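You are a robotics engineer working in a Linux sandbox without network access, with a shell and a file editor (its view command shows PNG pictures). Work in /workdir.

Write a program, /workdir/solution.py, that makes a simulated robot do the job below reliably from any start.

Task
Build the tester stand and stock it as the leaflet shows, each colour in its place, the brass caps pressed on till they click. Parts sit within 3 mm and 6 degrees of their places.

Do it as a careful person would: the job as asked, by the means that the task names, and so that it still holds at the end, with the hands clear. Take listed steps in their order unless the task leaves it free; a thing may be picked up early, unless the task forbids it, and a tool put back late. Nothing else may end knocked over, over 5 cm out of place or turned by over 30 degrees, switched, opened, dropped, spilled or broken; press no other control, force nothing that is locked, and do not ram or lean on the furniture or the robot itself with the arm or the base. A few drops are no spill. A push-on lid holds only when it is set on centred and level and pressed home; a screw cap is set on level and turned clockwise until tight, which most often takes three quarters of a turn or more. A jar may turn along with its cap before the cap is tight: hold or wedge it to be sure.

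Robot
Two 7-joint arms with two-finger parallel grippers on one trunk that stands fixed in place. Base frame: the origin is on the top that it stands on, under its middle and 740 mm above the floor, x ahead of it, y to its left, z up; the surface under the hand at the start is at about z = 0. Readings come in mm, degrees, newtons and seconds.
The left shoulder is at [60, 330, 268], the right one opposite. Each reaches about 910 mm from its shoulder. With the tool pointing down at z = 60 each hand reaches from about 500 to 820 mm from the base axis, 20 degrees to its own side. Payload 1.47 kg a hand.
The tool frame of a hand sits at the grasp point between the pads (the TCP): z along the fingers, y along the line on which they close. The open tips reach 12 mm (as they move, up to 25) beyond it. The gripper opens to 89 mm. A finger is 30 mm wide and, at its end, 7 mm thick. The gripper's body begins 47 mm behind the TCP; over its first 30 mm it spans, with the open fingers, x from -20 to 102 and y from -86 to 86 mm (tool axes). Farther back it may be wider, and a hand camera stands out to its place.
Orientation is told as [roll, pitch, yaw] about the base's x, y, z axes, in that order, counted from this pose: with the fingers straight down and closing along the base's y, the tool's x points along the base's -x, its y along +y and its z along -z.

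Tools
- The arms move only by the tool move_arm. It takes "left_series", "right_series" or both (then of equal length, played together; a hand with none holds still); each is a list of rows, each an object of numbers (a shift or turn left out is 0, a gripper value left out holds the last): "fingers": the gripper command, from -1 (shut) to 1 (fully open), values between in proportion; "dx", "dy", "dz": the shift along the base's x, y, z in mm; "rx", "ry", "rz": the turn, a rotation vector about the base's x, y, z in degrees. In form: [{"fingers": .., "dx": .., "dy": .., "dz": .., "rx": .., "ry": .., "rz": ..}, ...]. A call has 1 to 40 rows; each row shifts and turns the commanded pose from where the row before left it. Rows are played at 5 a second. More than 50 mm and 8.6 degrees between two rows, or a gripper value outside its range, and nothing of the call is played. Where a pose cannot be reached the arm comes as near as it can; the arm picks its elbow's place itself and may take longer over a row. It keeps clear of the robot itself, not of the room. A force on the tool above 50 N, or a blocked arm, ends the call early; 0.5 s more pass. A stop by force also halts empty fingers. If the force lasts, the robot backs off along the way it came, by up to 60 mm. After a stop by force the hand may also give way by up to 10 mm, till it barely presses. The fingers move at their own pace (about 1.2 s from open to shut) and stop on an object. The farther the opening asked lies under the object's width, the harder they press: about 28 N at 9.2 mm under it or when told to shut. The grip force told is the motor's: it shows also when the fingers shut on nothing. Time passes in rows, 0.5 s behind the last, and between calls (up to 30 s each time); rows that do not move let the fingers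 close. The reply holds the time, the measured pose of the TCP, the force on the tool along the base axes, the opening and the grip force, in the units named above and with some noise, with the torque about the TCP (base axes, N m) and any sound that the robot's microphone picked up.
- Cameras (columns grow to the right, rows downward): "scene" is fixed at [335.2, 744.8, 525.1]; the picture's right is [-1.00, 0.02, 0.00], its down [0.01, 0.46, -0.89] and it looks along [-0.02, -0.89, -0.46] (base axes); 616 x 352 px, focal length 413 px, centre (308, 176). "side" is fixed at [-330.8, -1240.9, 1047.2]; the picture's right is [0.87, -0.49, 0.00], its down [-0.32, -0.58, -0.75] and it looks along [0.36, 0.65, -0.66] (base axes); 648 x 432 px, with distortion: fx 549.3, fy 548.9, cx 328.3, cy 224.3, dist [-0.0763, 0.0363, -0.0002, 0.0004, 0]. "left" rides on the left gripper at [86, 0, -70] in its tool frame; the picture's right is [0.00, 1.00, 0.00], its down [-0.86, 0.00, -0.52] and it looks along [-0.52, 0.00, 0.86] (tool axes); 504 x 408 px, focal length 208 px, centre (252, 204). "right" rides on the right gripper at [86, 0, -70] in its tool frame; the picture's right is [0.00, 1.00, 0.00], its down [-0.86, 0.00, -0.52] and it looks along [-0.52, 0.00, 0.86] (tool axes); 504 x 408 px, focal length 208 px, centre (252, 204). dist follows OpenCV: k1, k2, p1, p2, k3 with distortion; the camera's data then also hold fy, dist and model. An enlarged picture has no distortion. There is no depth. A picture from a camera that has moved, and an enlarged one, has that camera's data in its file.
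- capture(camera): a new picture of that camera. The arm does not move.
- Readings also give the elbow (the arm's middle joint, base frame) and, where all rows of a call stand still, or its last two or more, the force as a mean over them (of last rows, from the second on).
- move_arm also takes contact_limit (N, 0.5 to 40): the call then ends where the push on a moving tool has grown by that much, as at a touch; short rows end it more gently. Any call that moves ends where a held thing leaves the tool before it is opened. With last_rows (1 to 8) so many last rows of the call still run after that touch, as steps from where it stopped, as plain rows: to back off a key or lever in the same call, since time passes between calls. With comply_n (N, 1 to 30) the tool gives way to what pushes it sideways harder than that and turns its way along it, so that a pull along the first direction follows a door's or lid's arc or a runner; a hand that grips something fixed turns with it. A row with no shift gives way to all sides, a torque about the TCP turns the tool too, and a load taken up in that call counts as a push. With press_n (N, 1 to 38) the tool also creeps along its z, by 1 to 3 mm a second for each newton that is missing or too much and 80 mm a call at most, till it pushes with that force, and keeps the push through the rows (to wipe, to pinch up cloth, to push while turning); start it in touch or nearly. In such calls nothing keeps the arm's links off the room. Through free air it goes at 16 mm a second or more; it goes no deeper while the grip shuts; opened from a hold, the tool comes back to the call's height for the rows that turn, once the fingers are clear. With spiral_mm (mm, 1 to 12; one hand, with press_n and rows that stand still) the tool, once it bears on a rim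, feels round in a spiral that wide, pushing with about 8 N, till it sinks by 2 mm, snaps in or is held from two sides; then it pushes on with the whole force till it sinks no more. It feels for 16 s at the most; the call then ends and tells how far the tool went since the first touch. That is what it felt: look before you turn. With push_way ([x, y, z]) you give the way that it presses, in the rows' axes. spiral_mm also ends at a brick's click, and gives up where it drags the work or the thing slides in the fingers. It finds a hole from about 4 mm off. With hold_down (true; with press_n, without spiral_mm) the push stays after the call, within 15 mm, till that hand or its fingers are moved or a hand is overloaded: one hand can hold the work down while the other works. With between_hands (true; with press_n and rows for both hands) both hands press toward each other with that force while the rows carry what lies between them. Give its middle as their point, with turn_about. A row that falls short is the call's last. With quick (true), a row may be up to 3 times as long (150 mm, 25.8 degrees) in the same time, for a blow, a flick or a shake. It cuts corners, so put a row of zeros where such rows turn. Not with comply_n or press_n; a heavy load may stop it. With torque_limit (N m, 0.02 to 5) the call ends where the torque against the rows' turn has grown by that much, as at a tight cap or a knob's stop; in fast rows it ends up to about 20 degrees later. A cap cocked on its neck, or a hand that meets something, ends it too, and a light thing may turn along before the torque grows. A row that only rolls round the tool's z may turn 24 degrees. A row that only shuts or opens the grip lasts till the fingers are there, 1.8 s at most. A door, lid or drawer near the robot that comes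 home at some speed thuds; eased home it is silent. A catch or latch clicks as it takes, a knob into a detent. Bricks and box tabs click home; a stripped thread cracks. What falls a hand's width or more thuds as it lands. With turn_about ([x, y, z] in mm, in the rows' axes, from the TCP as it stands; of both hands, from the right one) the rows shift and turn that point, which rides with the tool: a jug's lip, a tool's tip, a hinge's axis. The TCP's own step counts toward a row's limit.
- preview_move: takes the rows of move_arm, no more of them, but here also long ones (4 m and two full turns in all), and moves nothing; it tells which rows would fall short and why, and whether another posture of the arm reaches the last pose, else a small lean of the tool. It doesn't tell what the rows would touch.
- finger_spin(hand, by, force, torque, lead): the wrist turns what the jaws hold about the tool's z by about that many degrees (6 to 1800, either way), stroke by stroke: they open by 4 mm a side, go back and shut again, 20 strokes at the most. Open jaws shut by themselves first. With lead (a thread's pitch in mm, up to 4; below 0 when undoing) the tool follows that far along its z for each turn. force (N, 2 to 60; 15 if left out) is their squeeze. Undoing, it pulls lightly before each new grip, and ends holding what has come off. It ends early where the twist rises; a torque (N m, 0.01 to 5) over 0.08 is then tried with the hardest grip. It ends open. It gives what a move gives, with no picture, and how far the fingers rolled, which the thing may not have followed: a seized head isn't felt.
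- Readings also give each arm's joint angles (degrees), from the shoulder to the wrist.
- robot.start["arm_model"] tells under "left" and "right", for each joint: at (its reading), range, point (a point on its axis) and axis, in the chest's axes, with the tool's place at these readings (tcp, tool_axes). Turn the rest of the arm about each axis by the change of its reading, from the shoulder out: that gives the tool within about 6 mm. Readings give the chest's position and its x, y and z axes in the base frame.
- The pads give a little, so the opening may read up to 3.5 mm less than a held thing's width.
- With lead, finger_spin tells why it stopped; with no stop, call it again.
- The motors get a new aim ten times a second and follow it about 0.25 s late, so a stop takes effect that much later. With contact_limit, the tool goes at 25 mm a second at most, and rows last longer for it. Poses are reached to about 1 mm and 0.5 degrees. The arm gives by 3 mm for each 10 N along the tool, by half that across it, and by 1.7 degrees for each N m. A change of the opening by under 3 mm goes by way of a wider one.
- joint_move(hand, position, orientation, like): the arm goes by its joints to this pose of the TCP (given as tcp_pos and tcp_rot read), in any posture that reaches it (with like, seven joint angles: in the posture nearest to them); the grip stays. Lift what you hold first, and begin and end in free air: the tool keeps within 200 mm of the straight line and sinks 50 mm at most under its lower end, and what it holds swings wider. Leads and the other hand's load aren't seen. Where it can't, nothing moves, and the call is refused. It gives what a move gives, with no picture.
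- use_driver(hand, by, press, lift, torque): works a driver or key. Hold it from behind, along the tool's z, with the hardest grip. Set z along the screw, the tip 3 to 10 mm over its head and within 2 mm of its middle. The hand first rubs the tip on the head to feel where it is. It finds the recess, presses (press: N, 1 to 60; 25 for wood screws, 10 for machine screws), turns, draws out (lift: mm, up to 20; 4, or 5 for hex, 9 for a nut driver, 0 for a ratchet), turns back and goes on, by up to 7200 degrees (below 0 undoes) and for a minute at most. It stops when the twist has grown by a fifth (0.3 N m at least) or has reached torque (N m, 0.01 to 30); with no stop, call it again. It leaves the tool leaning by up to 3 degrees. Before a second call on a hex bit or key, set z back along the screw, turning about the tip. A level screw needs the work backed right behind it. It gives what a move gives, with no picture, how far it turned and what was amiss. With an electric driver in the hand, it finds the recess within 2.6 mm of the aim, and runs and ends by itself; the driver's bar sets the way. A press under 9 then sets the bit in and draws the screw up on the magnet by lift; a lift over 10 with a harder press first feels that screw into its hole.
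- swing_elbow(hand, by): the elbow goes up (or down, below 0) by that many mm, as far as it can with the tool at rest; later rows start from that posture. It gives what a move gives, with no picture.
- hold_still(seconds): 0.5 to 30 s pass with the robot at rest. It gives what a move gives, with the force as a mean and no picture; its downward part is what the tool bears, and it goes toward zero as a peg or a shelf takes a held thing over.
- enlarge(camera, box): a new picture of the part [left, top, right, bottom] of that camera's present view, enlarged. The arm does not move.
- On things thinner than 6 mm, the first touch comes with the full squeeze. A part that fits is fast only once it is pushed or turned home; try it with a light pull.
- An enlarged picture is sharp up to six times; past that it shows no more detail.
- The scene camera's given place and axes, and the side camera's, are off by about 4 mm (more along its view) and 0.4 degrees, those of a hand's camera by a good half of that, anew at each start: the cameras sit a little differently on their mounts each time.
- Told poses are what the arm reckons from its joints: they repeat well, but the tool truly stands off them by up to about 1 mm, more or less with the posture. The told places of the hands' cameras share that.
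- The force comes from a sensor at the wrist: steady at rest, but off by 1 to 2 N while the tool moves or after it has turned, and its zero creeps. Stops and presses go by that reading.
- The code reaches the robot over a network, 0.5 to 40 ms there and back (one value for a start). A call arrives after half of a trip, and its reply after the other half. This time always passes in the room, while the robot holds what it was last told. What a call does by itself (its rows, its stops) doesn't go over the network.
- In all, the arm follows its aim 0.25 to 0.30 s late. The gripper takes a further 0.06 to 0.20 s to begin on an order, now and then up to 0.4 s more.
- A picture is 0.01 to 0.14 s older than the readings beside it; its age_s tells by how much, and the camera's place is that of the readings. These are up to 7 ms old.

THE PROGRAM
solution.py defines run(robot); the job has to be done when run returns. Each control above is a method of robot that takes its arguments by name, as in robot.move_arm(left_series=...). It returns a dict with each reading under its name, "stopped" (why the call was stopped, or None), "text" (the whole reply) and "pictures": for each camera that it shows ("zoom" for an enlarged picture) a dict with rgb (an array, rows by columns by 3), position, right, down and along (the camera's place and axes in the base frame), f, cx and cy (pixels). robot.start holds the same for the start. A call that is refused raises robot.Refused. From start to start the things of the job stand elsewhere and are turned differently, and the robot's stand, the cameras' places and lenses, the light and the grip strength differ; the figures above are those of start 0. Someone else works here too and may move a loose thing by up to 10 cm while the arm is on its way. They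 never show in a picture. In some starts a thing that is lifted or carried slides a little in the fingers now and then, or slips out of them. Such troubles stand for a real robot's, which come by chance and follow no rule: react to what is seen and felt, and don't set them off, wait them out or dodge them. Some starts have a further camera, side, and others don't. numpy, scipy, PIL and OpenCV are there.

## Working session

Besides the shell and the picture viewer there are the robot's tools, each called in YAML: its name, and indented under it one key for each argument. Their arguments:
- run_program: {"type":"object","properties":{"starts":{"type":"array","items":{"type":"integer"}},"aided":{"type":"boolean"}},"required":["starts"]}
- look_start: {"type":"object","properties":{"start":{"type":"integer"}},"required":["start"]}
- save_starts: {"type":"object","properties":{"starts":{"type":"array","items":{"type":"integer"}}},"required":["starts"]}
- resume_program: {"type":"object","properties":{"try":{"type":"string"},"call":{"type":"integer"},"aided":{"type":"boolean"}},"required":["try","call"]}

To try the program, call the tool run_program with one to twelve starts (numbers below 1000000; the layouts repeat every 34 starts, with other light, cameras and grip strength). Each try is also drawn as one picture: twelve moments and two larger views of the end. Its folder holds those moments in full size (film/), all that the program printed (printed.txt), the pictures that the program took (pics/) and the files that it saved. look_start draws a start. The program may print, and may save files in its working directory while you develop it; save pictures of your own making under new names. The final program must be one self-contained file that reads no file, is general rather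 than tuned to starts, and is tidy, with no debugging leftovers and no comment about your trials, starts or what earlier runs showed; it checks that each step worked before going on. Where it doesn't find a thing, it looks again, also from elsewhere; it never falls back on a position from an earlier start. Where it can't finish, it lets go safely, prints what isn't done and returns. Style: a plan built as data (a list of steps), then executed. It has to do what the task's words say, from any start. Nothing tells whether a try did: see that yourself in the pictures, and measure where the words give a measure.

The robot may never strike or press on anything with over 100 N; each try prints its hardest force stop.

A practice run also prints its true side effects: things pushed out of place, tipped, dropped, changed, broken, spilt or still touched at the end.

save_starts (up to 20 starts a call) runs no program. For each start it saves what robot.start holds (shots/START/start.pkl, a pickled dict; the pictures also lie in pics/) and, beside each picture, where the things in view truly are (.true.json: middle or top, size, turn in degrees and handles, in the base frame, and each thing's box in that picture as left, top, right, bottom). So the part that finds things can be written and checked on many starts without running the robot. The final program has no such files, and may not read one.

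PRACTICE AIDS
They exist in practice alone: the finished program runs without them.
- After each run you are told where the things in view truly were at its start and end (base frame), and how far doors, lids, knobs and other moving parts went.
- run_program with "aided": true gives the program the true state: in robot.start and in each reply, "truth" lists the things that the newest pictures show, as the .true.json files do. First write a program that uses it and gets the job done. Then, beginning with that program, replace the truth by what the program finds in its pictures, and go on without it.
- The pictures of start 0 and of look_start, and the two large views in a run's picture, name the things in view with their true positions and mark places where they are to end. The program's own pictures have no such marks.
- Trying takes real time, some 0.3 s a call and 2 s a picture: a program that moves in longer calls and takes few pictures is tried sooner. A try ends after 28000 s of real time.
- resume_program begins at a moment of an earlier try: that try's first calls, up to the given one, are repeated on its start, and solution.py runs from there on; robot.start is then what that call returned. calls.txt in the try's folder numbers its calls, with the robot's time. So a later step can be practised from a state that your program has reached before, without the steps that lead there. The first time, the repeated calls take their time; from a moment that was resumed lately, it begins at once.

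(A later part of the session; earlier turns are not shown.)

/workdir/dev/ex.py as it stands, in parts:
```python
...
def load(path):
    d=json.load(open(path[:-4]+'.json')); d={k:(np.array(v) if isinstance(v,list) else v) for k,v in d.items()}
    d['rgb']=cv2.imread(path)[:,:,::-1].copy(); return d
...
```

```bash
cd /workdir; ls; ls src dev runs shots; cat build.sh; cat src/a_geom.py; cat src/b_arm.py
```

```text
__pycache__
build.sh
dev
m.png
m_scene.png
mont.py
pics
runs
shots
solution.py
src
start0
dev:
__pycache__
ex.py
kin0.py
lib.py
open0.py

runs:
002_start0
003_start0
004_start1
005_start1
006_start1
007_start1
008_start1
009_start13
010_start13
011_start1

shots:
0
1
10
11
12
13
14
15
16
17
18
19
2
3
4
5
6
7
8
9

src:
a_geom.py
b_arm.py
#!/bin/bash
# concatenates the sources; with an argument, that file replaces the main part
cd /workdir
if [ -n "$1" ]; then cat src/[a-y]_*.py "$1" > solution.py; else cat src/[a-z]_*.py > solution.py; fi
cat src/[a-z]_*.py > dev/lib.py
python3 -m py_compile solution.py
"""Builds the tester stand and stocks it as its leaflet shows.

The hand cameras find every part by fitting a model of it to their pictures. A planner
picks hand, grasp and posture, each part is measured in the fingers before it goes in,
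and each step is checked by sight before the next one begins. Units: mm, degrees, N.
"""
import itertools
from collections import namedtuple

import cv2
import numpy as np
from scipy import ndimage
from scipy.spatial.transform import Rotation

# ---------------------------------------------------------------- poses

UP = np.array([0.0, 0.0, 1.0])


def pose(place=(0, 0, 0), axes=None):
    T = np.eye(4)
    T[:3, 3] = place
    if axes is not None:
        T[:3, :3] = axes
    return T


def shift(x=0.0, y=0.0, z=0.0):
    return pose((x, y, z))


def turn(x=0.0, y=0.0, z=0.0):
    """The turn given by a rotation vector in degrees."""
    return pose(axes=Rotation.from_rotvec([x, y, z], degrees=True).as_matrix())


def inverse(T):
    return pose(-T[:3, :3].T @ T[:3, 3], T[:3, :3].T)


def apply(T, points):
    """Points carried by a pose, or by each of a stack of poses."""
    moved = np.asarray(points, float) @ np.swapaxes(T[..., :3, :3], -1, -2)
    return moved + (T[:3, 3] if T.ndim == 2 else T[..., None, :3, 3])


def rotvec(axes):
    return Rotation.from_matrix(axes[:3, :3]).as_rotvec(degrees=True)


def gap(A, B):
    """Distance and angle between two poses."""
    return (np.linalg.norm(A[:3, 3] - B[:3, 3]),
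            np.linalg.norm(rotvec(A[:3, :3] @ B[:3, :3].T)))


def unit(v):
    return v / (np.linalg.norm(v, axis=-1, keepdims=True) + 1e-12)


def angle(a, b):
    return np.degrees(np.arccos(np.clip(unit(a) @ unit(b), -1, 1)))


def heading(v):
    return np.degrees(np.arctan2(v[1], v[0]))


def twisted(T, twists):
    """T moved by each twist (shift, then rotation vector) along its own axes."""
    twists = np.atleast_2d(twists)
    moves = np.tile(np.eye(4), (len(twists), 1, 1))
    moves[:, :3, :3] = Rotation.from_rotvec(twists[:, 3:], degrees=True).as_matrix()
    moves[:, :3, 3] = twists[:, :3]
    return T @ moves


def lattice(*axes):
    return np.array(list(itertools.product(*axes)), float)


def span(half, step):
    n = int(round(half / step))
    return np.arange(-n, n + 1) * step


# ---------------------------------------------------------------- solids

Solid = namedtuple("Solid", "pose half round")


def block(size, middle=(0, 0, 0)):
    return Solid(shift(*middle), np.array(size) / 2.0, False)


def rod(diameter, low, high):
    half = np.array([diameter, diameter, high - low]) / 2.0
    return Solid(shift(z=(low + high) / 2.0), half, True)


def placed(T, solids):
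    return [s._replace(pose=T @ s.pose) for s in solids]


def solid_distance(solid, points):
    local = np.abs((points - solid.pose[:3, 3]) @ solid.pose[:3, :3])
    if solid.round:
        out = np.stack([np.hypot(local[..., 0], local[..., 1]), local[..., 2]], -1) - solid.half[1:]
    else:
        out = local - solid.half
    return np.linalg.norm(np.maximum(out, 0), axis=-1) + np.minimum(out.max(-1), 0)


def room(balls, solids, far=60.0):
    """Least distance between each set of balls (..., n, 4) and the solids, up to `far`."""
    flat = balls.reshape(-1, 4)
    best = np.full(len(flat), far)
    reach = flat[:, 3] + far
    for solid in solids:
        extent = np.abs(solid.pose[:3, :3]) @ solid.half
        near = np.flatnonzero(np.abs(flat[:, 2] - solid.pose[2, 3]) < extent[2] + reach)
        for k in (1, 0):
            near = near[np.abs(flat[near, k] - solid.pose[k, 3]) < extent[k] + reach[near]]
        if len(near):
            found = solid_distance(solid, flat[near, :3]) - flat[near, 3]
            best[near] = np.minimum(best[near], found)
    return best.reshape(balls.shape[:-1]).min(-1)


def ball_room(a, b):
    """Least distance between two sets of balls, for each of a stack."""
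    squares = ((a[..., :3] ** 2).sum(-1)[..., :, None] + (b[..., :3] ** 2).sum(-1)[..., None, :]
               - 2 * a[..., :3] @ np.swapaxes(b[..., :3], -1, -2))
    apart = np.sqrt(np.maximum(squares, 0)) - a[..., :, None, 3] - b[..., None, :, 3]
    return apart.min((-1, -2))


def carried(T, balls):
    centres = apply(T, balls[:, :3])
    return np.concatenate([centres, np.broadcast_to(balls[:, 3:], centres.shape[:-1] + (1,))], -1)


def balls_of(solids, step=16.0):
    """Balls that stand in for the solids in a test for collisions."""
    out = []
    for s in solids:
        radius = min(s.half.min(), 15.0 if s.round else 5.0)
        inner = s.half - radius
        axes = [np.linspace(-h, h, int(np.ceil(2 * h / step)) + 1) for h in inner]
        centres = lattice(*axes)
        if s.round:
            centres[:, :2] = unit(centres[:, :2]) * inner[0]
        out.append(np.c_[apply(s.pose, centres), np.full(len(centres), radius)])
    return np.vstack(out)


def hidden(eye, points, solids, slack=0.4):
    """Which points lie behind one of the solids, seen from the eye."""
    out = np.zeros(len(points), bool)
    for s in solids:
        start = (eye - s.pose[:3, 3]) @ s.pose[:3, :3]
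        way = (points - eye) @ s.pose[:3, :3]
        way[np.abs(way) < 1e-9] = 1e-9
        half = s.half - slack
        a, b = (-half - start) / way, (half - start) / way
        enter, leave = np.minimum(a, b), np.maximum(a, b)
        if s.round:
            square = (way[:, :2] ** 2).sum(1)
            middle = -(way[:, :2] @ start[:2]) / square
            spread = middle ** 2 - (start[:2] @ start[:2] - half[0] ** 2) / square
            root = np.sqrt(np.maximum(spread, 0))
            enter[:, 0], leave[:, 0] = middle - root, middle + root
        out |= np.maximum(enter.max(1), 0) < np.minimum(leave.min(1), 1)
    return out


# ---------------------------------------------------------------- the robot's body

HANDS = ("left", "right")
SIDE = {"left": 1.0, "right": -1.0}
SHOULDER = {hand: np.array([60.0, 330.0 * SIDE[hand], 267.9]) for hand in HANDS}
SENSE = {"left": np.array([-1.0, 1, -1, 1, -1, 1, -1]), "right": np.ones(7)}
LIMITS = np.array([[-175, 175], [-116, 118], [-175, 175], [-3, 181],
                   [-175, 175], [-95, 178], [-175, 175]], float)
UPPER_ARM, FOREARM, WRIST = np.array([[52.5, 0, 293], [-77.5, 0, 342.5], [-76, 0, 246.8]])
FLANGE = np.diag([-1.0, -1.0, 1.0])
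DOWN = pose(axes=np.diag([-1.0, 1.0, -1.0]))
CAMERA_TILT = 31.1
MOUNT = shift(85.6, 0, -70.4) @ turn(y=-CAMERA_TILT) @ turn(z=90)
OPEN = 88.8

# Balls (x, y, z, radius) that fill the links of the right arm; the left is its mirror image.
LINK_BALLS = [np.array(link, float) for link in (
    [(0, 0, -235, 52), (0, 0, -175, 48), (0, 0, -115, 48), (0, 0, -55, 48), (0, 0, 0, 48)],
    [(0, 65, 0, 48), (0, 68, 55, 48), (0, 65, 110, 50), (0, 0, 110, 50), (0, 0, 175, 48)],
    [(-40, 0, -70, 46), (0, 10, 0, 46)],
    [(0, -50, 0, 46), (-40, -55, 45, 44), (-77, -30, 80, 46), (-77, 0, 110, 44), (-77, 0, 170, 44)],
    [(0, 0, -130, 42), (0, -30, -80, 38), (0, -60, -35, 35), (0, -55, 0, 40)],
    [(0, 0, 0, 44), (-40, 0, 0, 44), (-76, 0, -15, 42), (-76, 0, 45, 40), (-76, 0, 85, 38)])]
PALM_BALLS = np.array(
    [(x, y, -57, 11) for x in (-11, 5, 21) for y in (-40, -20, 0, 20, 40)]
    + [(x, y, z, r) for x, z, r in ((5, -78, 28), (3, -104, 32), (0, -132, 36)) for y in (-25, 0, 25)]
    + [(-46, y, z, 11) for y in (-9, 9) for z in (-91, -109)]
    + [(50, 0, -113, 8), (68, 0, -102, 8), (92, -8, -83, 20), (92, 8, -83, 20)], float)


def tip_reach(width):
    """How far the finger tips reach beyond the TCP at this opening."""
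    return np.sqrt(54.73 ** 2 - (width / 2 - 9.4) ** 2) - 30.04


def knuckle(width):
    """y and z of the outermost point of a finger's linkage."""
    return 46 + 0.37 * width, -41 - 0.3 * width


def finger_balls(width):
    tip, (y, z) = tip_reach(width), knuckle(width)
    inner = width / 2
    one = [(x, inner + 3, tip - back, 3) for x in (-12.5, -4, 4, 12.5) for back in (3, 12, 24, 37)]
    one += [(x, inner + 8, tip - back, 5) for x in (-4, 4) for back in (15, 25, 35)]
    one += [(x, inner + 10, tip - 46, 8) for x in (-7, 7)]
    one += [(0, (inner + 14 + y) / 2, (tip - 46 + z) / 2, 9), (0, y, z, 9)]
    one = np.array(one, float)
    return np.vstack([one, one * [1, -1, 1, 1]])


def hand_balls(width):
    return np.vstack([finger_balls(width), PALM_BALLS])


def hand_solids(width):
    """The parts of a hand that hide things from its own camera, with a little to spare."""
    tip, (y, z) = tip_reach(width), knuckle(width)
    out = [block((64, 104, 105), (1, 0, -98))]
    for s in (-1, 1):
        start, end = np.array([0, s * (width / 2 + 11), tip - 46]), np.array([0, s * y, z])
        slope = np.degrees(np.arctan2(end[2] - start[2], end[1] - start[1]))
        link = block((18, np.linalg.norm(end - start) + 18, 24))
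        out += [block((33.5, 8, 44), (0, s * (width / 2 + 3), tip - 20.6)),
                block((19, 9, 36), (0, s * (width / 2 + 10), tip - 26)),
                block((31, 20, 36), (0, s * (width / 2 + 10), tip - 55)),
                link._replace(pose=pose((start + end) / 2) @ turn(x=slope))]
    return out


def _about(axis, radians):
    c, s = np.cos(radians), np.sin(radians)
    i, j = (0, 1) if axis == 2 else (2, 0)
    R = np.zeros(np.shape(radians) + (3, 3))
    R[..., axis, axis] = 1
    R[..., i, i], R[..., i, j], R[..., j, i], R[..., j, j] = c, -s, s, c
    return R


def link_poses(hand, joints):
    """Poses of the six links and of the tool, for one posture or a stack of them."""
    radians = np.radians(np.asarray(joints, float) * SENSE[hand])
    steps = {2: UPPER_ARM, 5: WRIST, 3: FOREARM}
    axes, place, out = np.eye(3), SHOULDER[hand], []
    for k in range(7):
        axes = axes @ _about(1 if k % 2 else 2, radians[..., k])
        if k - 1 in (3, 5):
            place = place + out[-1][..., :3, :3] @ steps[k - 1]
        elif k == 2:
            place = place + axes @ steps[k]
        T = np.zeros(radians.shape[:-1] + (4, 4))
        T[..., :3, :3], T[..., :3, 3], T[..., 3, 3] = axes @ FLANGE if k == 6 else axes, place, 1
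        out.append(T)
    return out


def link_balls(hand, links):
    return [carried(T, balls * [1, -SIDE[hand], 1, 1]) for T, balls in zip(links, LINK_BALLS)]


def postures(hand, tool, step=4.0):
    """The postures that put the tool at this pose, one set for each value of the last joint."""
    last = np.radians(span(172, step))
    sixth = tool[:3, :3] @ FLANGE @ _about(2, -last)
    line = tool[:3, 3] - sixth @ WRIST - SHOULDER[hand]
    upper, fore = np.linalg.norm(UPPER_ARM), np.linalg.norm(FOREARM)
    bend = ((line ** 2).sum(1) - upper ** 2 - fore ** 2) / (2 * upper * fore)
    fourth = (np.arccos(np.clip(bend, -1, 1)) + np.arctan2(UPPER_ARM[0], UPPER_ARM[2])
              - np.arctan2(FOREARM[0], FOREARM[2]))
    folded = UPPER_ARM + _about(1, fourth) @ FOREARM
    slant = np.arctan2(folded[:, 0], folded[:, 2])
    along = unit(line)
    share = (along * sixth[:, :, 1]).sum(1)
    first = unit(sixth[:, :, 1] - share[:, None] * along)
    cosine = -share / (np.tan(fourth - slant) * np.sqrt(1 - share ** 2 + 1e-12))
    valid = (np.abs(bend) < 1) & (np.abs(cosine) < 1)
    sine = np.sqrt(np.clip(1 - cosine ** 2, 0, 1))
    out = []
    for swivel in (1, -1):
        across = cosine[:, None] * first + swivel * sine[:, None] * np.cross(along, first)
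        third = np.stack([across, np.cross(along, across), along], -1) @ _about(1, -slant)
        rest = np.swapaxes(third @ _about(1, fourth), 1, 2) @ sixth
        for s in (1, -1):
            out.append(np.stack([
                np.arctan2(s * third[:, 1, 2], s * third[:, 0, 2]),
                s * np.arccos(np.clip(third[:, 2, 2], -1, 1)),
                np.arctan2(s * third[:, 2, 1], -s * third[:, 2, 0]), fourth,
                np.arctan2(-rest[:, 0, 1], rest[:, 1, 1]),
                np.arctan2(-rest[:, 2, 0], rest[:, 2, 2]), last], 1)[valid])
    joints = np.degrees(np.vstack(out)) * SENSE[hand]
    return joints[joint_slack(joints) > 1.5]


def joint_slack(joints):
    return np.minimum(joints - LIMITS[:, 0], LIMITS[:, 1] - joints).min(-1)


def self_room(links, tool_balls):
    """Room between the far end of an arm and its own column and upper arm."""
    column = np.concatenate(links[:2], -2)
    return np.minimum(ball_room(np.concatenate([links[4], links[5], tool_balls], -2), column),
                      ball_room(tool_balls, np.concatenate([links[2], links[3]], -2)))


def strain(hand, joints):
    """How awkward postures are: elbow low or aside, joints near their ends, arm stretched."""
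    links = link_poses(hand, joints)
    elbow, wrist = (links[k][..., :3, 3] - SHOULDER[hand] for k in (2, 4))
    aside = np.abs((elbow * unit(np.cross(wrist, UP))).sum(-1))
    ends = np.minimum(joints - LIMITS[:, 0], LIMITS[:, 1] - joints)
    return (aside / 120 + np.maximum(60 - elbow[..., 2], 0) / 40
            + (np.maximum(14 - ends, 0) ** 2).sum(-1) / 50
            + (np.abs(joints[..., [0, 2, 4]]) ** 2).sum(-1) / 150 ** 2
            + np.maximum(np.linalg.norm(wrist, axis=-1) - 600, 0) ** 2 / 500
            + np.maximum(20 - np.abs(joints[..., 5]), 0) / 10 + 1.5 * (joints[..., 5] < 0))
```

```bash
cd /workdir; cat dev/ex.py; cat mont.py; cat dev/open0.py; ls shots/0 shots/0/pics; cat shots/0/pics/*scene.true.json | head -60
```

```text
import numpy as np, cv2, pickle, json
from scipy.spatial.transform import Rotation as Rot
R0=np.diag([-1.,1,-1])
CAMP=np.array([86.,0,-70]); a=np.arctan2(0.5170,0.8560)
CAMR=np.array([[0,1,0],[-np.cos(a),0,-np.sin(a)],[-np.sin(a),0,np.cos(a)]]).T
def rpy(r): return Rot.from_euler('xyz',r,degrees=True).as_matrix()@R0
def torpy(R): return Rot.from_matrix(R@R0).as_euler('xyz',degrees=True)
def Rz(d): return Rot.from_euler('z',d,degrees=True).as_matrix()
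def Ry(d): return Rot.from_euler('y',d,degrees=True).as_matrix()
def Rx(d): return Rot.from_euler('x',d,degrees=True).as_matrix()
class X:
    def __init__(s,robot):
        s.r=robot; s.st=dict(robot.start); s.log=[]
    def pose(s,h): return np.array(s.st[h+'_tcp_pos']), rpy(s.st[h+'_tcp_rot'])
    def up(s,r): s.st.update(r); return r
    def rows(s,h,p,R,step=45,ang=8,fingers=None):
        p0,Ra=s.pose(h)
        d=np.array(p,float)-p0; w=Rot.from_matrix(R@Ra.T).as_rotvec(degrees=True)
        n=int(max(1,np.ceil(np.linalg.norm(d)/step),np.ceil(np.linalg.norm(w)/ang)))
        row=dict(zip(['dx','dy','dz','rx','ry','rz'],map(float,np.r_[d,w]/n)))
        if fingers is not None: row['fingers']=fingers
        return [dict(row) for _ in range(n)]
    def go(s,h,p,R=None,step=45,ang=8,fingers=None,**kw):
        if R is None: R=s.pose(h)[1]
        rows=s.rows(h,p,R,step,ang,fingers)
        for i in range(0,len(rows),40):
            r=s.up(s.r.move_arm(**{h+'_series':rows[i:i+40]},**kw))
            if r['stopped']: break
        s.rep(h,p)
        return r
    def rep(s,h,p=None):
        r=s.st
        print(h,'t',r['t'],'pos',r[h+'_tcp_pos'],'rot',r[h+'_tcp_rot'],'F',r[h+'_force'],'T',r[h+'_ft_torque'],'w',r[h+'_width'],r[h+'_grasp_force'],'q',r[h+'_joint angles'],'stop',r['stopped'], '' if p is None else 'err %.1f'%np.linalg.norm(np.array(p)-r[h+'_tcp_pos']))
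        ex=[l for l in r['text'].split('\n') if not l.startswith(('t:','left_','right_','chest','left joints','right joints'))]
        if ex: print('   >>',ex)
    def mv(s,h,rows,**kw):
        r=s.up(s.r.move_arm(**{h+'_series':rows},**kw)); s.rep(h); return r
    def grip(s,h,w):
        return s.mv(h,[{'fingers':float(np.clip(w/44.4-1,-1,1))}])
    def campose(s,target,dist,yaw,tilt):
        """camera at dist from target, looking along yaw with tilt off the vertical"""
        R=Rz(yaw)@Ry(np.degrees(a)-tilt)@R0
        al=R@CAMR[:,2]
        c=np.array(target)-dist*al
        return c-R@CAMP,R
    def cap(s,h):
        return s.r.capture(camera=h)['pictures'][h]
    def zoom(s,h,P,k):
        p,R=s.pose(h); q=(R@CAMR).T@(np.array(P)-p-R@CAMP); f=s.r.start['pictures'][h]['f'] if h in s.r.start.get('pictures',{}) else 208.2
        u,v=252+f*q[0]/q[2],204+f*q[1]/q[2]; w,hh=252/k,204/k
        u=np.clip(u,w,504-w); v=np.clip(v,hh,408-hh)
        return s.r.enlarge(camera=h,box=[float(u-w),float(v-hh),float(u+w),float(v+hh)])['pictures']['zoom']
def load(path):
    d=json.load(open(path[:-4]+'.json')); d={k:(np.array(v) if isinstance(v,list) else v) for k,v in d.items()}
    d['rgb']=cv2.imread(path)[:,:,::-1].copy(); return d
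def proj(p,P):
    q=(np.asarray(P,float)-p['position'])@np.array([p['right'],p['down'],p['along']]).T
    return np.stack([p['cx']+p['f']*q[...,0]/q[...,2],p['cy']+p['f']*q[...,1]/q[...,2]],-1)
def unproj(p,uv,z=None,plane=None):
    uv=np.asarray(uv,float)
    d=(uv[...,:1]-p['cx'])/p['f']*p['right']+(uv[...,1:]-p['cy'])/p['f']*p['down']+p['along']
    n,o=(np.array([0,0,1.]),z) if plane is None else (np.array(plane[0],float),plane[1])
    t=(o-p['position']@n)/(d@n)
    return p['position']+t[...,None]*d
def rect(p,o,u,v,ur,vr,res,off=0.5):
    U,V=np.meshgrid(np.arange(ur[0],ur[1],res),np.arange(vr[0],vr[1],res))
    P=np.array(o)+U[...,None]*np.array(u)+V[...,None]*np.array(v)
    m=(proj(p,P)-off).astype(np.float32)
    return cv2.remap(p['rgb'],m[...,0],m[...,1],cv2.INTER_CUBIC)
def grid(p,o,u,v,ur,vr,res,step=10,gain=1.5):
    im=np.clip(rect(p,o,u,v,ur,vr,res)*gain,0,255).astype(np.uint8)[:,:,::-1].copy(); ov=im.copy()
    for a in np.arange(np.ceil(ur[0]/step)*step,ur[1],step):
        k=int(round((a-ur[0])/res)); cv2.line(ov,(k,0),(k,im.shape[0]),(0,0,255) if a%(5*step)==0 else (255,255,0),1)
    for a in np.arange(np.ceil(vr[0]/step)*step,vr[1],step):
        k=int(round((a-vr[0])/res)); cv2.line(ov,(0,k),(im.shape[1],k),(0,0,255) if a%(5*step)==0 else (255,255,0),1)
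    im=cv2.addWeighted(im,.7,ov,.3,0)
    for a in np.arange(np.ceil(ur[0]/step/2)*step*2,ur[1],2*step): cv2.putText(im,'%g'%a,(int((a-ur[0])/res)-8,10),0,.35,(0,255,255),1)
    for a in np.arange(np.ceil(vr[0]/step/2)*step*2,vr[1],2*step): cv2.putText(im,'%g'%a,(0,int((a-vr[0])/res)+3),0,.35,(0,255,255),1)
    return im
import cv2, numpy as np, sys, glob
def mont(fs, cols=3, out='/workdir/m.png', rot=False, gain=1.0, scale=1.0, label=True):
    ims=[cv2.imread(f) if isinstance(f,str) else f for f in fs]
    if rot: ims=[np.ascontiguousarray(i[::-1,::-1]) for i in ims]
    if gain!=1: ims=[np.clip(i*gain,0,255).astype(np.uint8) for i in ims]
    if scale!=1: ims=[cv2.resize(i,None,fx=scale,fy=scale,interpolation=cv2.INTER_AREA if scale<1 else cv2.INTER_CUBIC) for i in ims]
    if label:
        for i,f in zip(ims,fs):
            if isinstance(f,str): cv2.putText(i,f.split('/')[-1][:-4],(3,13),0,0.45,(0,255,255),1)
    H=max(i.shape[0] for i in ims);W=max(i.shape[1] for i in ims)
    ims=[cv2.copyMakeBorder(i,0,H-i.shape[0],0,W-i.shape[1],0) for i in ims]
    while len(ims)%cols: ims.append(np.zeros_like(ims[0]))
    cv2.imwrite(out,np.vstack([np.hstack(ims[i:i+cols]) for i in range(0,len(ims),cols)]))
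if __name__=='__main__':
    import argparse
    a=argparse.ArgumentParser(); a.add_argument('f',nargs='+'); a.add_argument('-c',type=int,default=3); a.add_argument('-r',action='store_true'); a.add_argument('-g',type=float,default=1); a.add_argument('-s',type=float,default=1); a.add_argument('-o',default='/workdir/m.png')
    a=a.parse_args(); mont(a.f,a.c,a.o,a.r,a.g,a.s)
from kin0 import *
def tip(w): return 12+np.sqrt(54.73**2-(w/2-9.4)**2)-42.04
class A(X):
    def rep(s,h,p=None):
        r=s.st
        ex=[l for l in r['text'].split('\n') if not l.startswith(('t:','left_','right_','chest','left joints','right joints'))]
        if s.verbose or ex or r['stopped']: print(' ',h[0],r['t'],r[h+'_tcp_pos'],r[h+'_tcp_rot'],'F',r[h+'_force'],'T',r[h+'_ft_torque'],'w',r[h+'_width'],r[h+'_grasp_force'],r['stopped'] or '',ex or '')
    verbose=False
    def show(s,h):
        s.verbose=True; s.rep(h); s.verbose=False
    def fine(s,h,p,R):
        s.go(h,p,R); 
        for i in range(2):
            if np.linalg.norm(s.pose(h)[0]-p)>0.25: s.go(h,p,R)
    def over(s,h,p,R,z=340):
        a,Ra=s.pose(h)
        if a[2]<z-5: s.go(h,[a[0],a[1],z],Ra)
        q=nice(h,[p[0],p[1],z],R); P,RR=fk(h,q)[-1]
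        s.up(s.r.joint_move(hand=h,position=P.tolist(),orientation=torpy(RR).tolist(),like=q.tolist()))
    def pick(s,h,xy,ztip,yaw,w,z=340,extra=12):
        R=Rz(yaw)@R0; p=np.array([*xy,ztip+tip(w)])
        s.over(h,p,R,z); s.grip(h,w+extra)
        s.fine(h,p+[0,0,45],R); s.fine(h,p,R); s.grip(h,0); s.show(h)
        s.go(h,p+[0,0,30],R,step=15); s.show(h)
        s.held=p; s.cap(h)
    def put(s,h,xy,zrim,depth,yaw,zfrom,w,z=340,press=10,release=True):
        R=Rz(yaw)@R0; p=np.array([*xy,s.held[2]-zfrom+zrim])
        s.over(h,p,R,z); s.fine(h,p+[0,0,40],R); s.cap(h); s.fine(h,p+[0,0,3],R); s.cap(h); s.show(h)
        s.go(h,p-[0,0,depth+3],R,step=4,contact_limit=4); d=p[2]-s.pose(h)[0][2]; print('  depth',round(d,1))
        if d<3:
            s.mv(h,[{}]*3,press_n=press,spiral_mm=4); s.show(h)
            d=p[2]-s.pose(h)[0][2]; print('  depth',round(d,1),'offset',(s.pose(h)[0]-p)[:2].round(1))
        if release:
            s.grip(h,w+10); s.show(h); s.go(h,s.pose(h)[0]+[0,0,60],R); s.cap(h)
shots/0:
pics
start.pkl

shots/0/pics:
000_left.json
000_left.png
000_left.true.json
000_right.json
000_right.png
000_right.true.json
000_scene.json
000_scene.png
000_scene.true.json
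000_side.json
000_side.png
000_side.true.json
{"time_s": 0.0, "things": [{"name": "tester stand base", "centre": [292.0, -267.0, 13.0], "size": [300.0, 172.0, 26.0], "yaw": -7.0, "tilt": 0, "foot_top_z": [0.0, 26.0], "box": [260, 152, 376, 192]}, {"name": "shelf cheek", "centre": [235.0, -494.0, 49.0], "size": [12.0, 50.0, 80.0], "yaw": -91.0, "tilt": 0, "foot_top_z": [9.0, 89.0], "box": [326, 116, 342, 138]}, {"name": "forked post", "centre": [455.0, -499.0, 120.0], "size": [16.0, 16.0, 222.0], "yaw": -91.0, "tilt": 0, "foot_top_z": [9.0, 231.0], "box": [259, 70, 268, 135]}, {"name": "shelf cheek", "centre": [320.0, -496.0, 49.0], "size": [12.0, 50.0, 80.0], "yaw": -91.0, "tilt": 0, "foot_top_z": [9.0, 89.0], "box": [299, 116, 315, 138]}, {"name": "forked post", "centre": [456.0, -444.0, 120.0], "size": [16.0, 16.0, 222.0], "yaw": -91.0, "tilt": 0, "foot_top_z": [9.0, 231.0], "box": [256, 75, 266, 141]}, {"name": "bottle shelf", "centre": [274.0, -683.0, 16.0], "size": [290.0, 50.0, 20.0], "yaw": 28.0, "tilt": 4, "foot_top_z": [0.0, 33.0], "box": [289, 109, 356, 119]}, {"name": "header sign", "centre": [339.0, -551.0, 35.0], "size": [256.0, 4.0, 52.0], "yaw": -1.0, "tilt": 0, "foot_top_z": [9.0, 61.0], "box": [267, 118, 340, 130]}, {"name": "purple serum tester", "centre": [267.0, 249.0, 48.0], "size": [30.0, 30.0, 96.0], "yaw": 44.0, "tilt": 0, "foot_top_z": [0.0, 96.0], "box": [337, 274, 357, 326]}, {"name": "purple cream tester", "centre": [311.0, -96.0, 20.0], "size": [40.0, 40.0, 40.0], "yaw": 43.0, "tilt": 0, "foot_top_z": [0.0, 40.0], "box": [305, 190, 322, 212]}, {"name": "purple name plate", "centre": [331.0, -438.0, 26.0], "size": [42.0, 4.0, 34.0], "yaw": -91.0, "tilt": 0, "foot_top_z": [9.0, 43.0]}, {"name": "pink serum tester", "centre": [337.0, 105.0, 57.0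], "size": [30.0, 30.0, 96.0], "yaw": -32.0, "tilt": 0, "foot_top_z": [9.0, 105.0], "box": [295, 218, 311, 264]}, {"name": "pink cream tester", "centre": [261.0, -15.0, 29.0], "size": [40.0, 40.0, 40.0], "yaw": -43.0, "tilt": 0, "foot_top_z": [9.0, 49.0], "box": [328, 204, 347, 229]}, {"name": "pink name plate", "centre": [221.0, -435.0, 26.0], "size": [42.0, 4.0, 34.0], "yaw": -91.0, "tilt": 0, "foot_top_z": [9.0, 43.0]}, {"name": "green serum tester", "centre": [442.0, -114.0, 48.0], "size": [30.0, 30.0, 96.0], "yaw": 42.0, "tilt": 0, "foot_top_z": [0.0, 96.0], "box": [251, 169, 265, 208]}, {"name": "green cream tester", "centre": [405.0, 253.0, 20.0], "size": [40.0, 40.0, 40.0], "yaw": 35.0, "tilt": 0, "foot_top_z": [0.0, 40.0], "box": [248, 296, 275, 332]}, {"name": "green name plate", "centre": [386.0, -439.0, 26.0], "size": [42.0, 4.0, 34.0], "yaw": -91.0, "tilt": 0, "foot_top_z": [9.0, 43.0]}]}
```

View /workdir/start0/pics/000_scene.png

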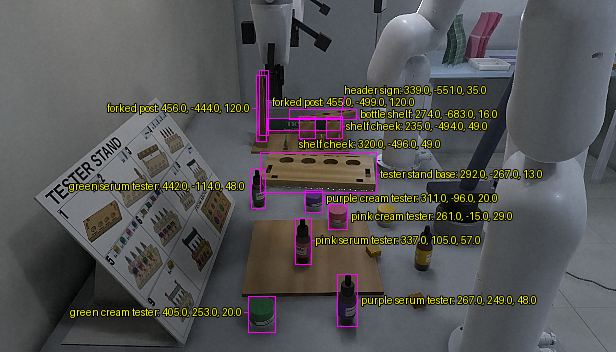

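View /workdir/start0/pics/000_side.png

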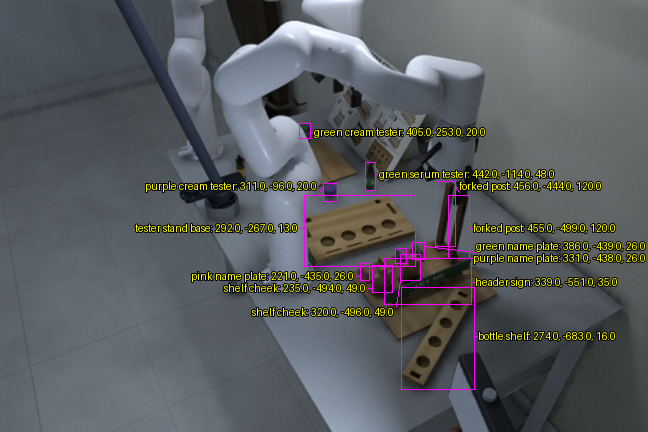

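```bash
cd /workdir; ls runs/008_start1/pics | grep png | tr '\n' ' '; echo; ls runs/009_start13/pics | grep png| tr '\n' ' '; echo; ls runs/004_start1/pics | grep png| tr '\n' ' '; python3 - <<'E'
import json,glob
for s in range(20):
    T={}
    for f in glob.glob(f'shots/{s}/pics/*.true.json'):
        for t in json.load(open(f))['things']: T[(t['name'],tuple(t['centre']))]=t
    print(s,' | '.join('%s %s y%d t%d'%(''.join(w[0:2] for w in t['name'].split()),[int(c) for c in t['centre']],t['yaw'],t['tilt']) for t in T.values() if any(k in t['name'] for k in('base','bottle shelf','tester','sign'))))
E
```

```text
000_left.png 000_right.png 000_scene.png 000_side.png 005_right.png 006_zoom.png 007_zoom.png 008_zoom.png 009_zoom.png 010_zoom.png 011_zoom.png 012_zoom.png 015_right.png 016_zoom.png 017_zoom.png 018_zoom.png 020_zoom.png 023_zoom.png 024_zoom.png 025_zoom.png 027_zoom.png 028_zoom.png 030_left.png 031_zoom.png 032_zoom.png 033_zoom.png 
000_left.png 000_right.png 000_scene.png 000_side.png 015_right.png 023_right.png 027_right.png 032_right.png 046_right.png 053_right.png 058_right.png 062_right.png 077_right.png 084_right.png 086_right.png 091_right.png 107_left.png 114_left.png 118_left.png 123_left.png 136_left.png 143_left.png 148_left.png 152_left.png 166_left.png 173_left.png 177_left.png 181_left.png 192_left.png 198_left.png 202_left.png 208_left.png 
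000_left.png 000_right.png 000_scene.png 000_side.png 005_zoom.png 006_zoom.png 007_zoom.png 008_zoom.png 009_zoom.png 011_zoom.png 012_zoom.png 013_zoom.png 014_zoom.png 015_zoom.png 017_zoom.png 018_zoom.png 019_zoom.png 020_zoom.png 021_zoom.png 024_zoom.png 025_zoom.png 026_zoom.png 027_zoom.png 028_zoom.png 031_right.png 032_zoom.png 033_zoom.png 034_zoom.png 035_zoom.png 036_zoom.png 037_zoom.png 038_zoom.png 039_zoom.png 0 testba [292, -267, 13] y-7 t0 | bosh [274, -683, 16] y28 t4 | hesi [339, -551, 35] y-1 t0 | pusete [267, 249, 48] y44 t0 | pucrte [311, -96, 20] y43 t0 | pisete [337, 105, 57] y-32 t0 | picrte [261, -15, 29] y-43 t0 | grsete [442, -114, 48] y42 t0 | grcrte [405, 253, 20] y35 t0
1 testba [280, -220, 13] y-90 t0 | bosh [402, -681, 16] y14 t5 | hesi [345, -550, 35] y0 t0 | pusete [117, 65, 48] y-59 t0 | pucrte [142, -38, 20] y125 t0 | pisete [330, 288, 48] y-73 t0 | picrte [406, -26, 29] y-19 t0 | grsete [66, -88, 48] y1 t0 | grcrte [347, 157, 29] y-104 t0
2 testba [415, -183, 13] y179 t0 | bosh [378, -636, 10] y-26 t0 | hesi [345, -450, 35] y0 t0 | pusete [211, 158, 57] y77 t0 | pucrte [118, 193, 20] y-121 t0 | pisete [234, 262, 57] y72 t0 | picrte [132, -61, 20] y107 t0 | grsete [191, 90, 57] y-29 t0 | grcrte [429, 144, 29] y85 t0
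3 testba [222, -107, 13] y-95 t0 | bosh [215, -515, 19] y-5 t0 | hesi [312, -454, 35] y-4 t0 | pusete [155, 196, 57] y149 t0 | pucrte [34, 167, 20] y-25 t0 | pisete [418, 354, 15] y-179 t90 | picrte [377, -111, 20] y-4 t0 | grsete [438, -185, 48] y104 t0 | grcrte [243, 174, 29] y143 t0
4 testba [228, -71, 13] y-92 t0 | bosh [283, -575, 15] y21 t3 | hesi [294, -406, 35] y-5 t0 | pusete [274, 229, 57] y162 t0 | pucrte [92, 76, 20] y-3 t0 | pisete [334, 334, 57] y19 t0 | picrte [270, 304, 29] y79 t0 | grsete [348, 173, 57] y92 t0 | grcrte [196, 302, 29] y-160 t0
5 testba [262, -122, 13] y-90 t0 | bosh [377, -566, 17] y-24 t5 | hesi [345, -450, 35] y0 t0 | pusete [328, 198, 57] y125 t0 | pucrte [225, 415, 20] y-7 t0 | pisete [353, 357, 48] y72 t0 | picrte [367, 95, 29] y-115 t0 | grsete [561, -168, 48] y38 t0 | grcrte [140, 75, 20] y-162 t0
6 testba [274, -233, 13] y-93 t0 | bosh [367, -616, 19] y6 t0 | hesi [345, -550, 35] y0 t0 | pusete [233, 51, 57] y-100 t0 | pucrte [137, 196, 20] y65 t0 | pisete [98, 126, 48] y-89 t0 | picrte [121, -29, 20] y167 t0 | grsete [416, -166, 48] y-36 t0 | grcrte [302, 29, 29] y-22 t0
7 testba [219, -110, 13] y8 t0 | bosh [382, -543, 19] y-165 t0 | hesi [338, -451, 35] y-1 t0 | pusete [495, 190, 39] y-91 t54 | pucrte [357, 68, 29] y9 t0 | pisete [378, 135, 57] y76 t0 | picrte [523, -121, 20] y49 t0 | grsete [424, -18, 48] y121 t0 | grcrte [343, 344, 20] y110 t0
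8 testba [270, 184, 13] y-93 t0 | bosh [434, -328, 10] y-16 t0 | hesi [345, -150, 35] y0 t0 | pusete [223, 407, 57] y136 t0 | pucrte [141, 555, 20] y37 t0 | pisete [405, 202, 48] y-149 t0 | picrte [378, 519, 29] y-105 t0 | grsete [472, 678, 48] y175 t0 | grcrte [237, 509, 29] y116 t0
9 testba [276, -108, 13] y-90 t0 | bosh [311, -556, 17] y10 t9 | hesi [345, -450, 35] y0 t0 | pusete [542, -120, 48] y-170 t0 | pucrte [276, 359, 20] y49 t0 | pisete [364, 369, 15] y-175 t90 | picrte [46, 88, 20] y-21 t0 | grsete [317, 205, 57] y-65 t0 | grcrte [439, 20, 20] y-129 t0
10 testba [280, -120, 13] y-90 t0 | bosh [441, -578, 17] y-144 t4 | hesi [352, -453, 35] y-2 t0 | pusete [146, 35, 48] y159 t0 | pucrte [209, 131, 29] y26 t0 | pisete [406, 352, 48] y-70 t0 | picrte [434, 22, 20] y178 t90 | grsete [417, -179, 48] y24 t0 | grcrte [363, 280, 29] y-173 t0
11 testba [506, -273, 13] y-9 t0 | bosh [240, -691, 15] y-28 t13 | hesi [343, -551, 35] y1 t0 | pusete [396, 86, 57] y14 t0 | pucrte [147, 81, 20] y-19 t0 | pisete [485, 172, 43] y-24 t46 | picrte [154, -131, 20] y-139 t0 | grsete [249, 138, 57] y-123 t0 | grcrte [364, 140, 29] y12 t0
12 testba [237, -28, 13] y139 t0 | bosh [285, -482, 15] y-168 t6 | hesi [345, -350, 35] y0 t0 | pusete [398, 466, 48] y31 t0 | pucrte [208, 349, 29] y-116 t0 | pisete [315, 279, 57] y172 t0 | picrte [273, 177, 29] y161 t0 | grsete [538, -19, 48] y112 t0 | grcrte [282, 461, 20] y-45 t0
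13 testba [280, -120, 13] y-90 t0 | bosh [222, -618, 10] y167 t0 | hesi [345, -450, 35] y0 t0 | pusete [448, -35, 48] y-140 t0 | pucrte [271, 315, 25] y-169 t21 | pisete [360, 281, 57] y-26 t0 | picrte [381, 355, 20] y-22 t0 | grsete [237, 199, 57] y-26 t0 | grcrte [131, 125, 20] y148 t0
14 testba [265, -124, 13] y-92 t0 | bosh [406, -556, 17] y172 t9 | hesi [345, -450, 35] y0 t0 | pusete [362, 354, 48] y-124 t0 | pucrte [412, 175, 29] y-117 t0 | pisete [353, 252, 57] y-122 t0 | picrte [333, 127, 29] y-97 t0 | grsete [119, 209, 48] y-31 t0 | grcrte [249, 367, 20] y-136 t0
15 testba [280, -20, 13] y-90 t0 | bosh [420, -447, 19] y-160 t7 | hesi [345, -350, 35] y0 t0 | pusete [117, 95, 48] y15 t0 | pucrte [327, 355, 29] y-110 t0 | pisete [410, 247, 57] y117 t0 | picrte [146, 274, 20] y-89 t0 | grsete [425, -31, 48] y133 t0 | grcrte [318, 226, 29] y-124 t0
16 testba [276, -86, 13] y-90 t0 | bosh [288, -453, 19] y-178 t0 | hesi [345, -400, 35] y0 t0 | pusete [130, 113, 48] y-82 t0 | pucrte [157, 283, 20] y36 t0 | pisete [209, 155, 57] y-134 t0 | picrte [294, 471, 20] y12 t0 | grsete [427, -183, 48] y148 t0 | grcrte [108, 51, 20] y-164 t0
17 testba [433, -158, 13] y-177 t0 | bosh [416, -553, 18] y-161 t7 | hesi [363, -453, 35] y3 t0 | pusete [302, 10, 48] y180 t0 | pucrte [433, 261, 29] y-128 t0 | pisete [141, 140, 48] y74 t0 | picrte [9, -101, 20] y-13 t0 | grsete [127, -2, 48] y-5 t0 | grcrte [439, 52, 25] y157 t21
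18 testba [282, -124, 13] y-84 t0 | bosh [349, -598, 16] y25 t4 | hesi [345, -450, 35] y0 t0 | pusete [488, -152, 48] y77 t0 | pucrte [401, 147, 29] y92 t0 | pisete [374, 243, 57] y-56 t0 | picrte [137, -72, 20] y-6 t0 | grsete [370, 83, 57] y167 t0 | grcrte [439, -38, 20] y51 t0
19 testba [280, -20, 13] y-90 t0 | bosh [427, -464, 17] y-10 t8 | hesi [345, -350, 35] y0 t0 | pusete [102, 164, 48] y121 t0 | pucrte [297, 229, 29] y-40 t0 | pisete [409, 255, 57] y-174 t0 | picrte [121, -61, 20] y67 t0 | grsete [184, 446, 48] y81 t0 | grcrte [218, 189, 29] y-59 t0
```

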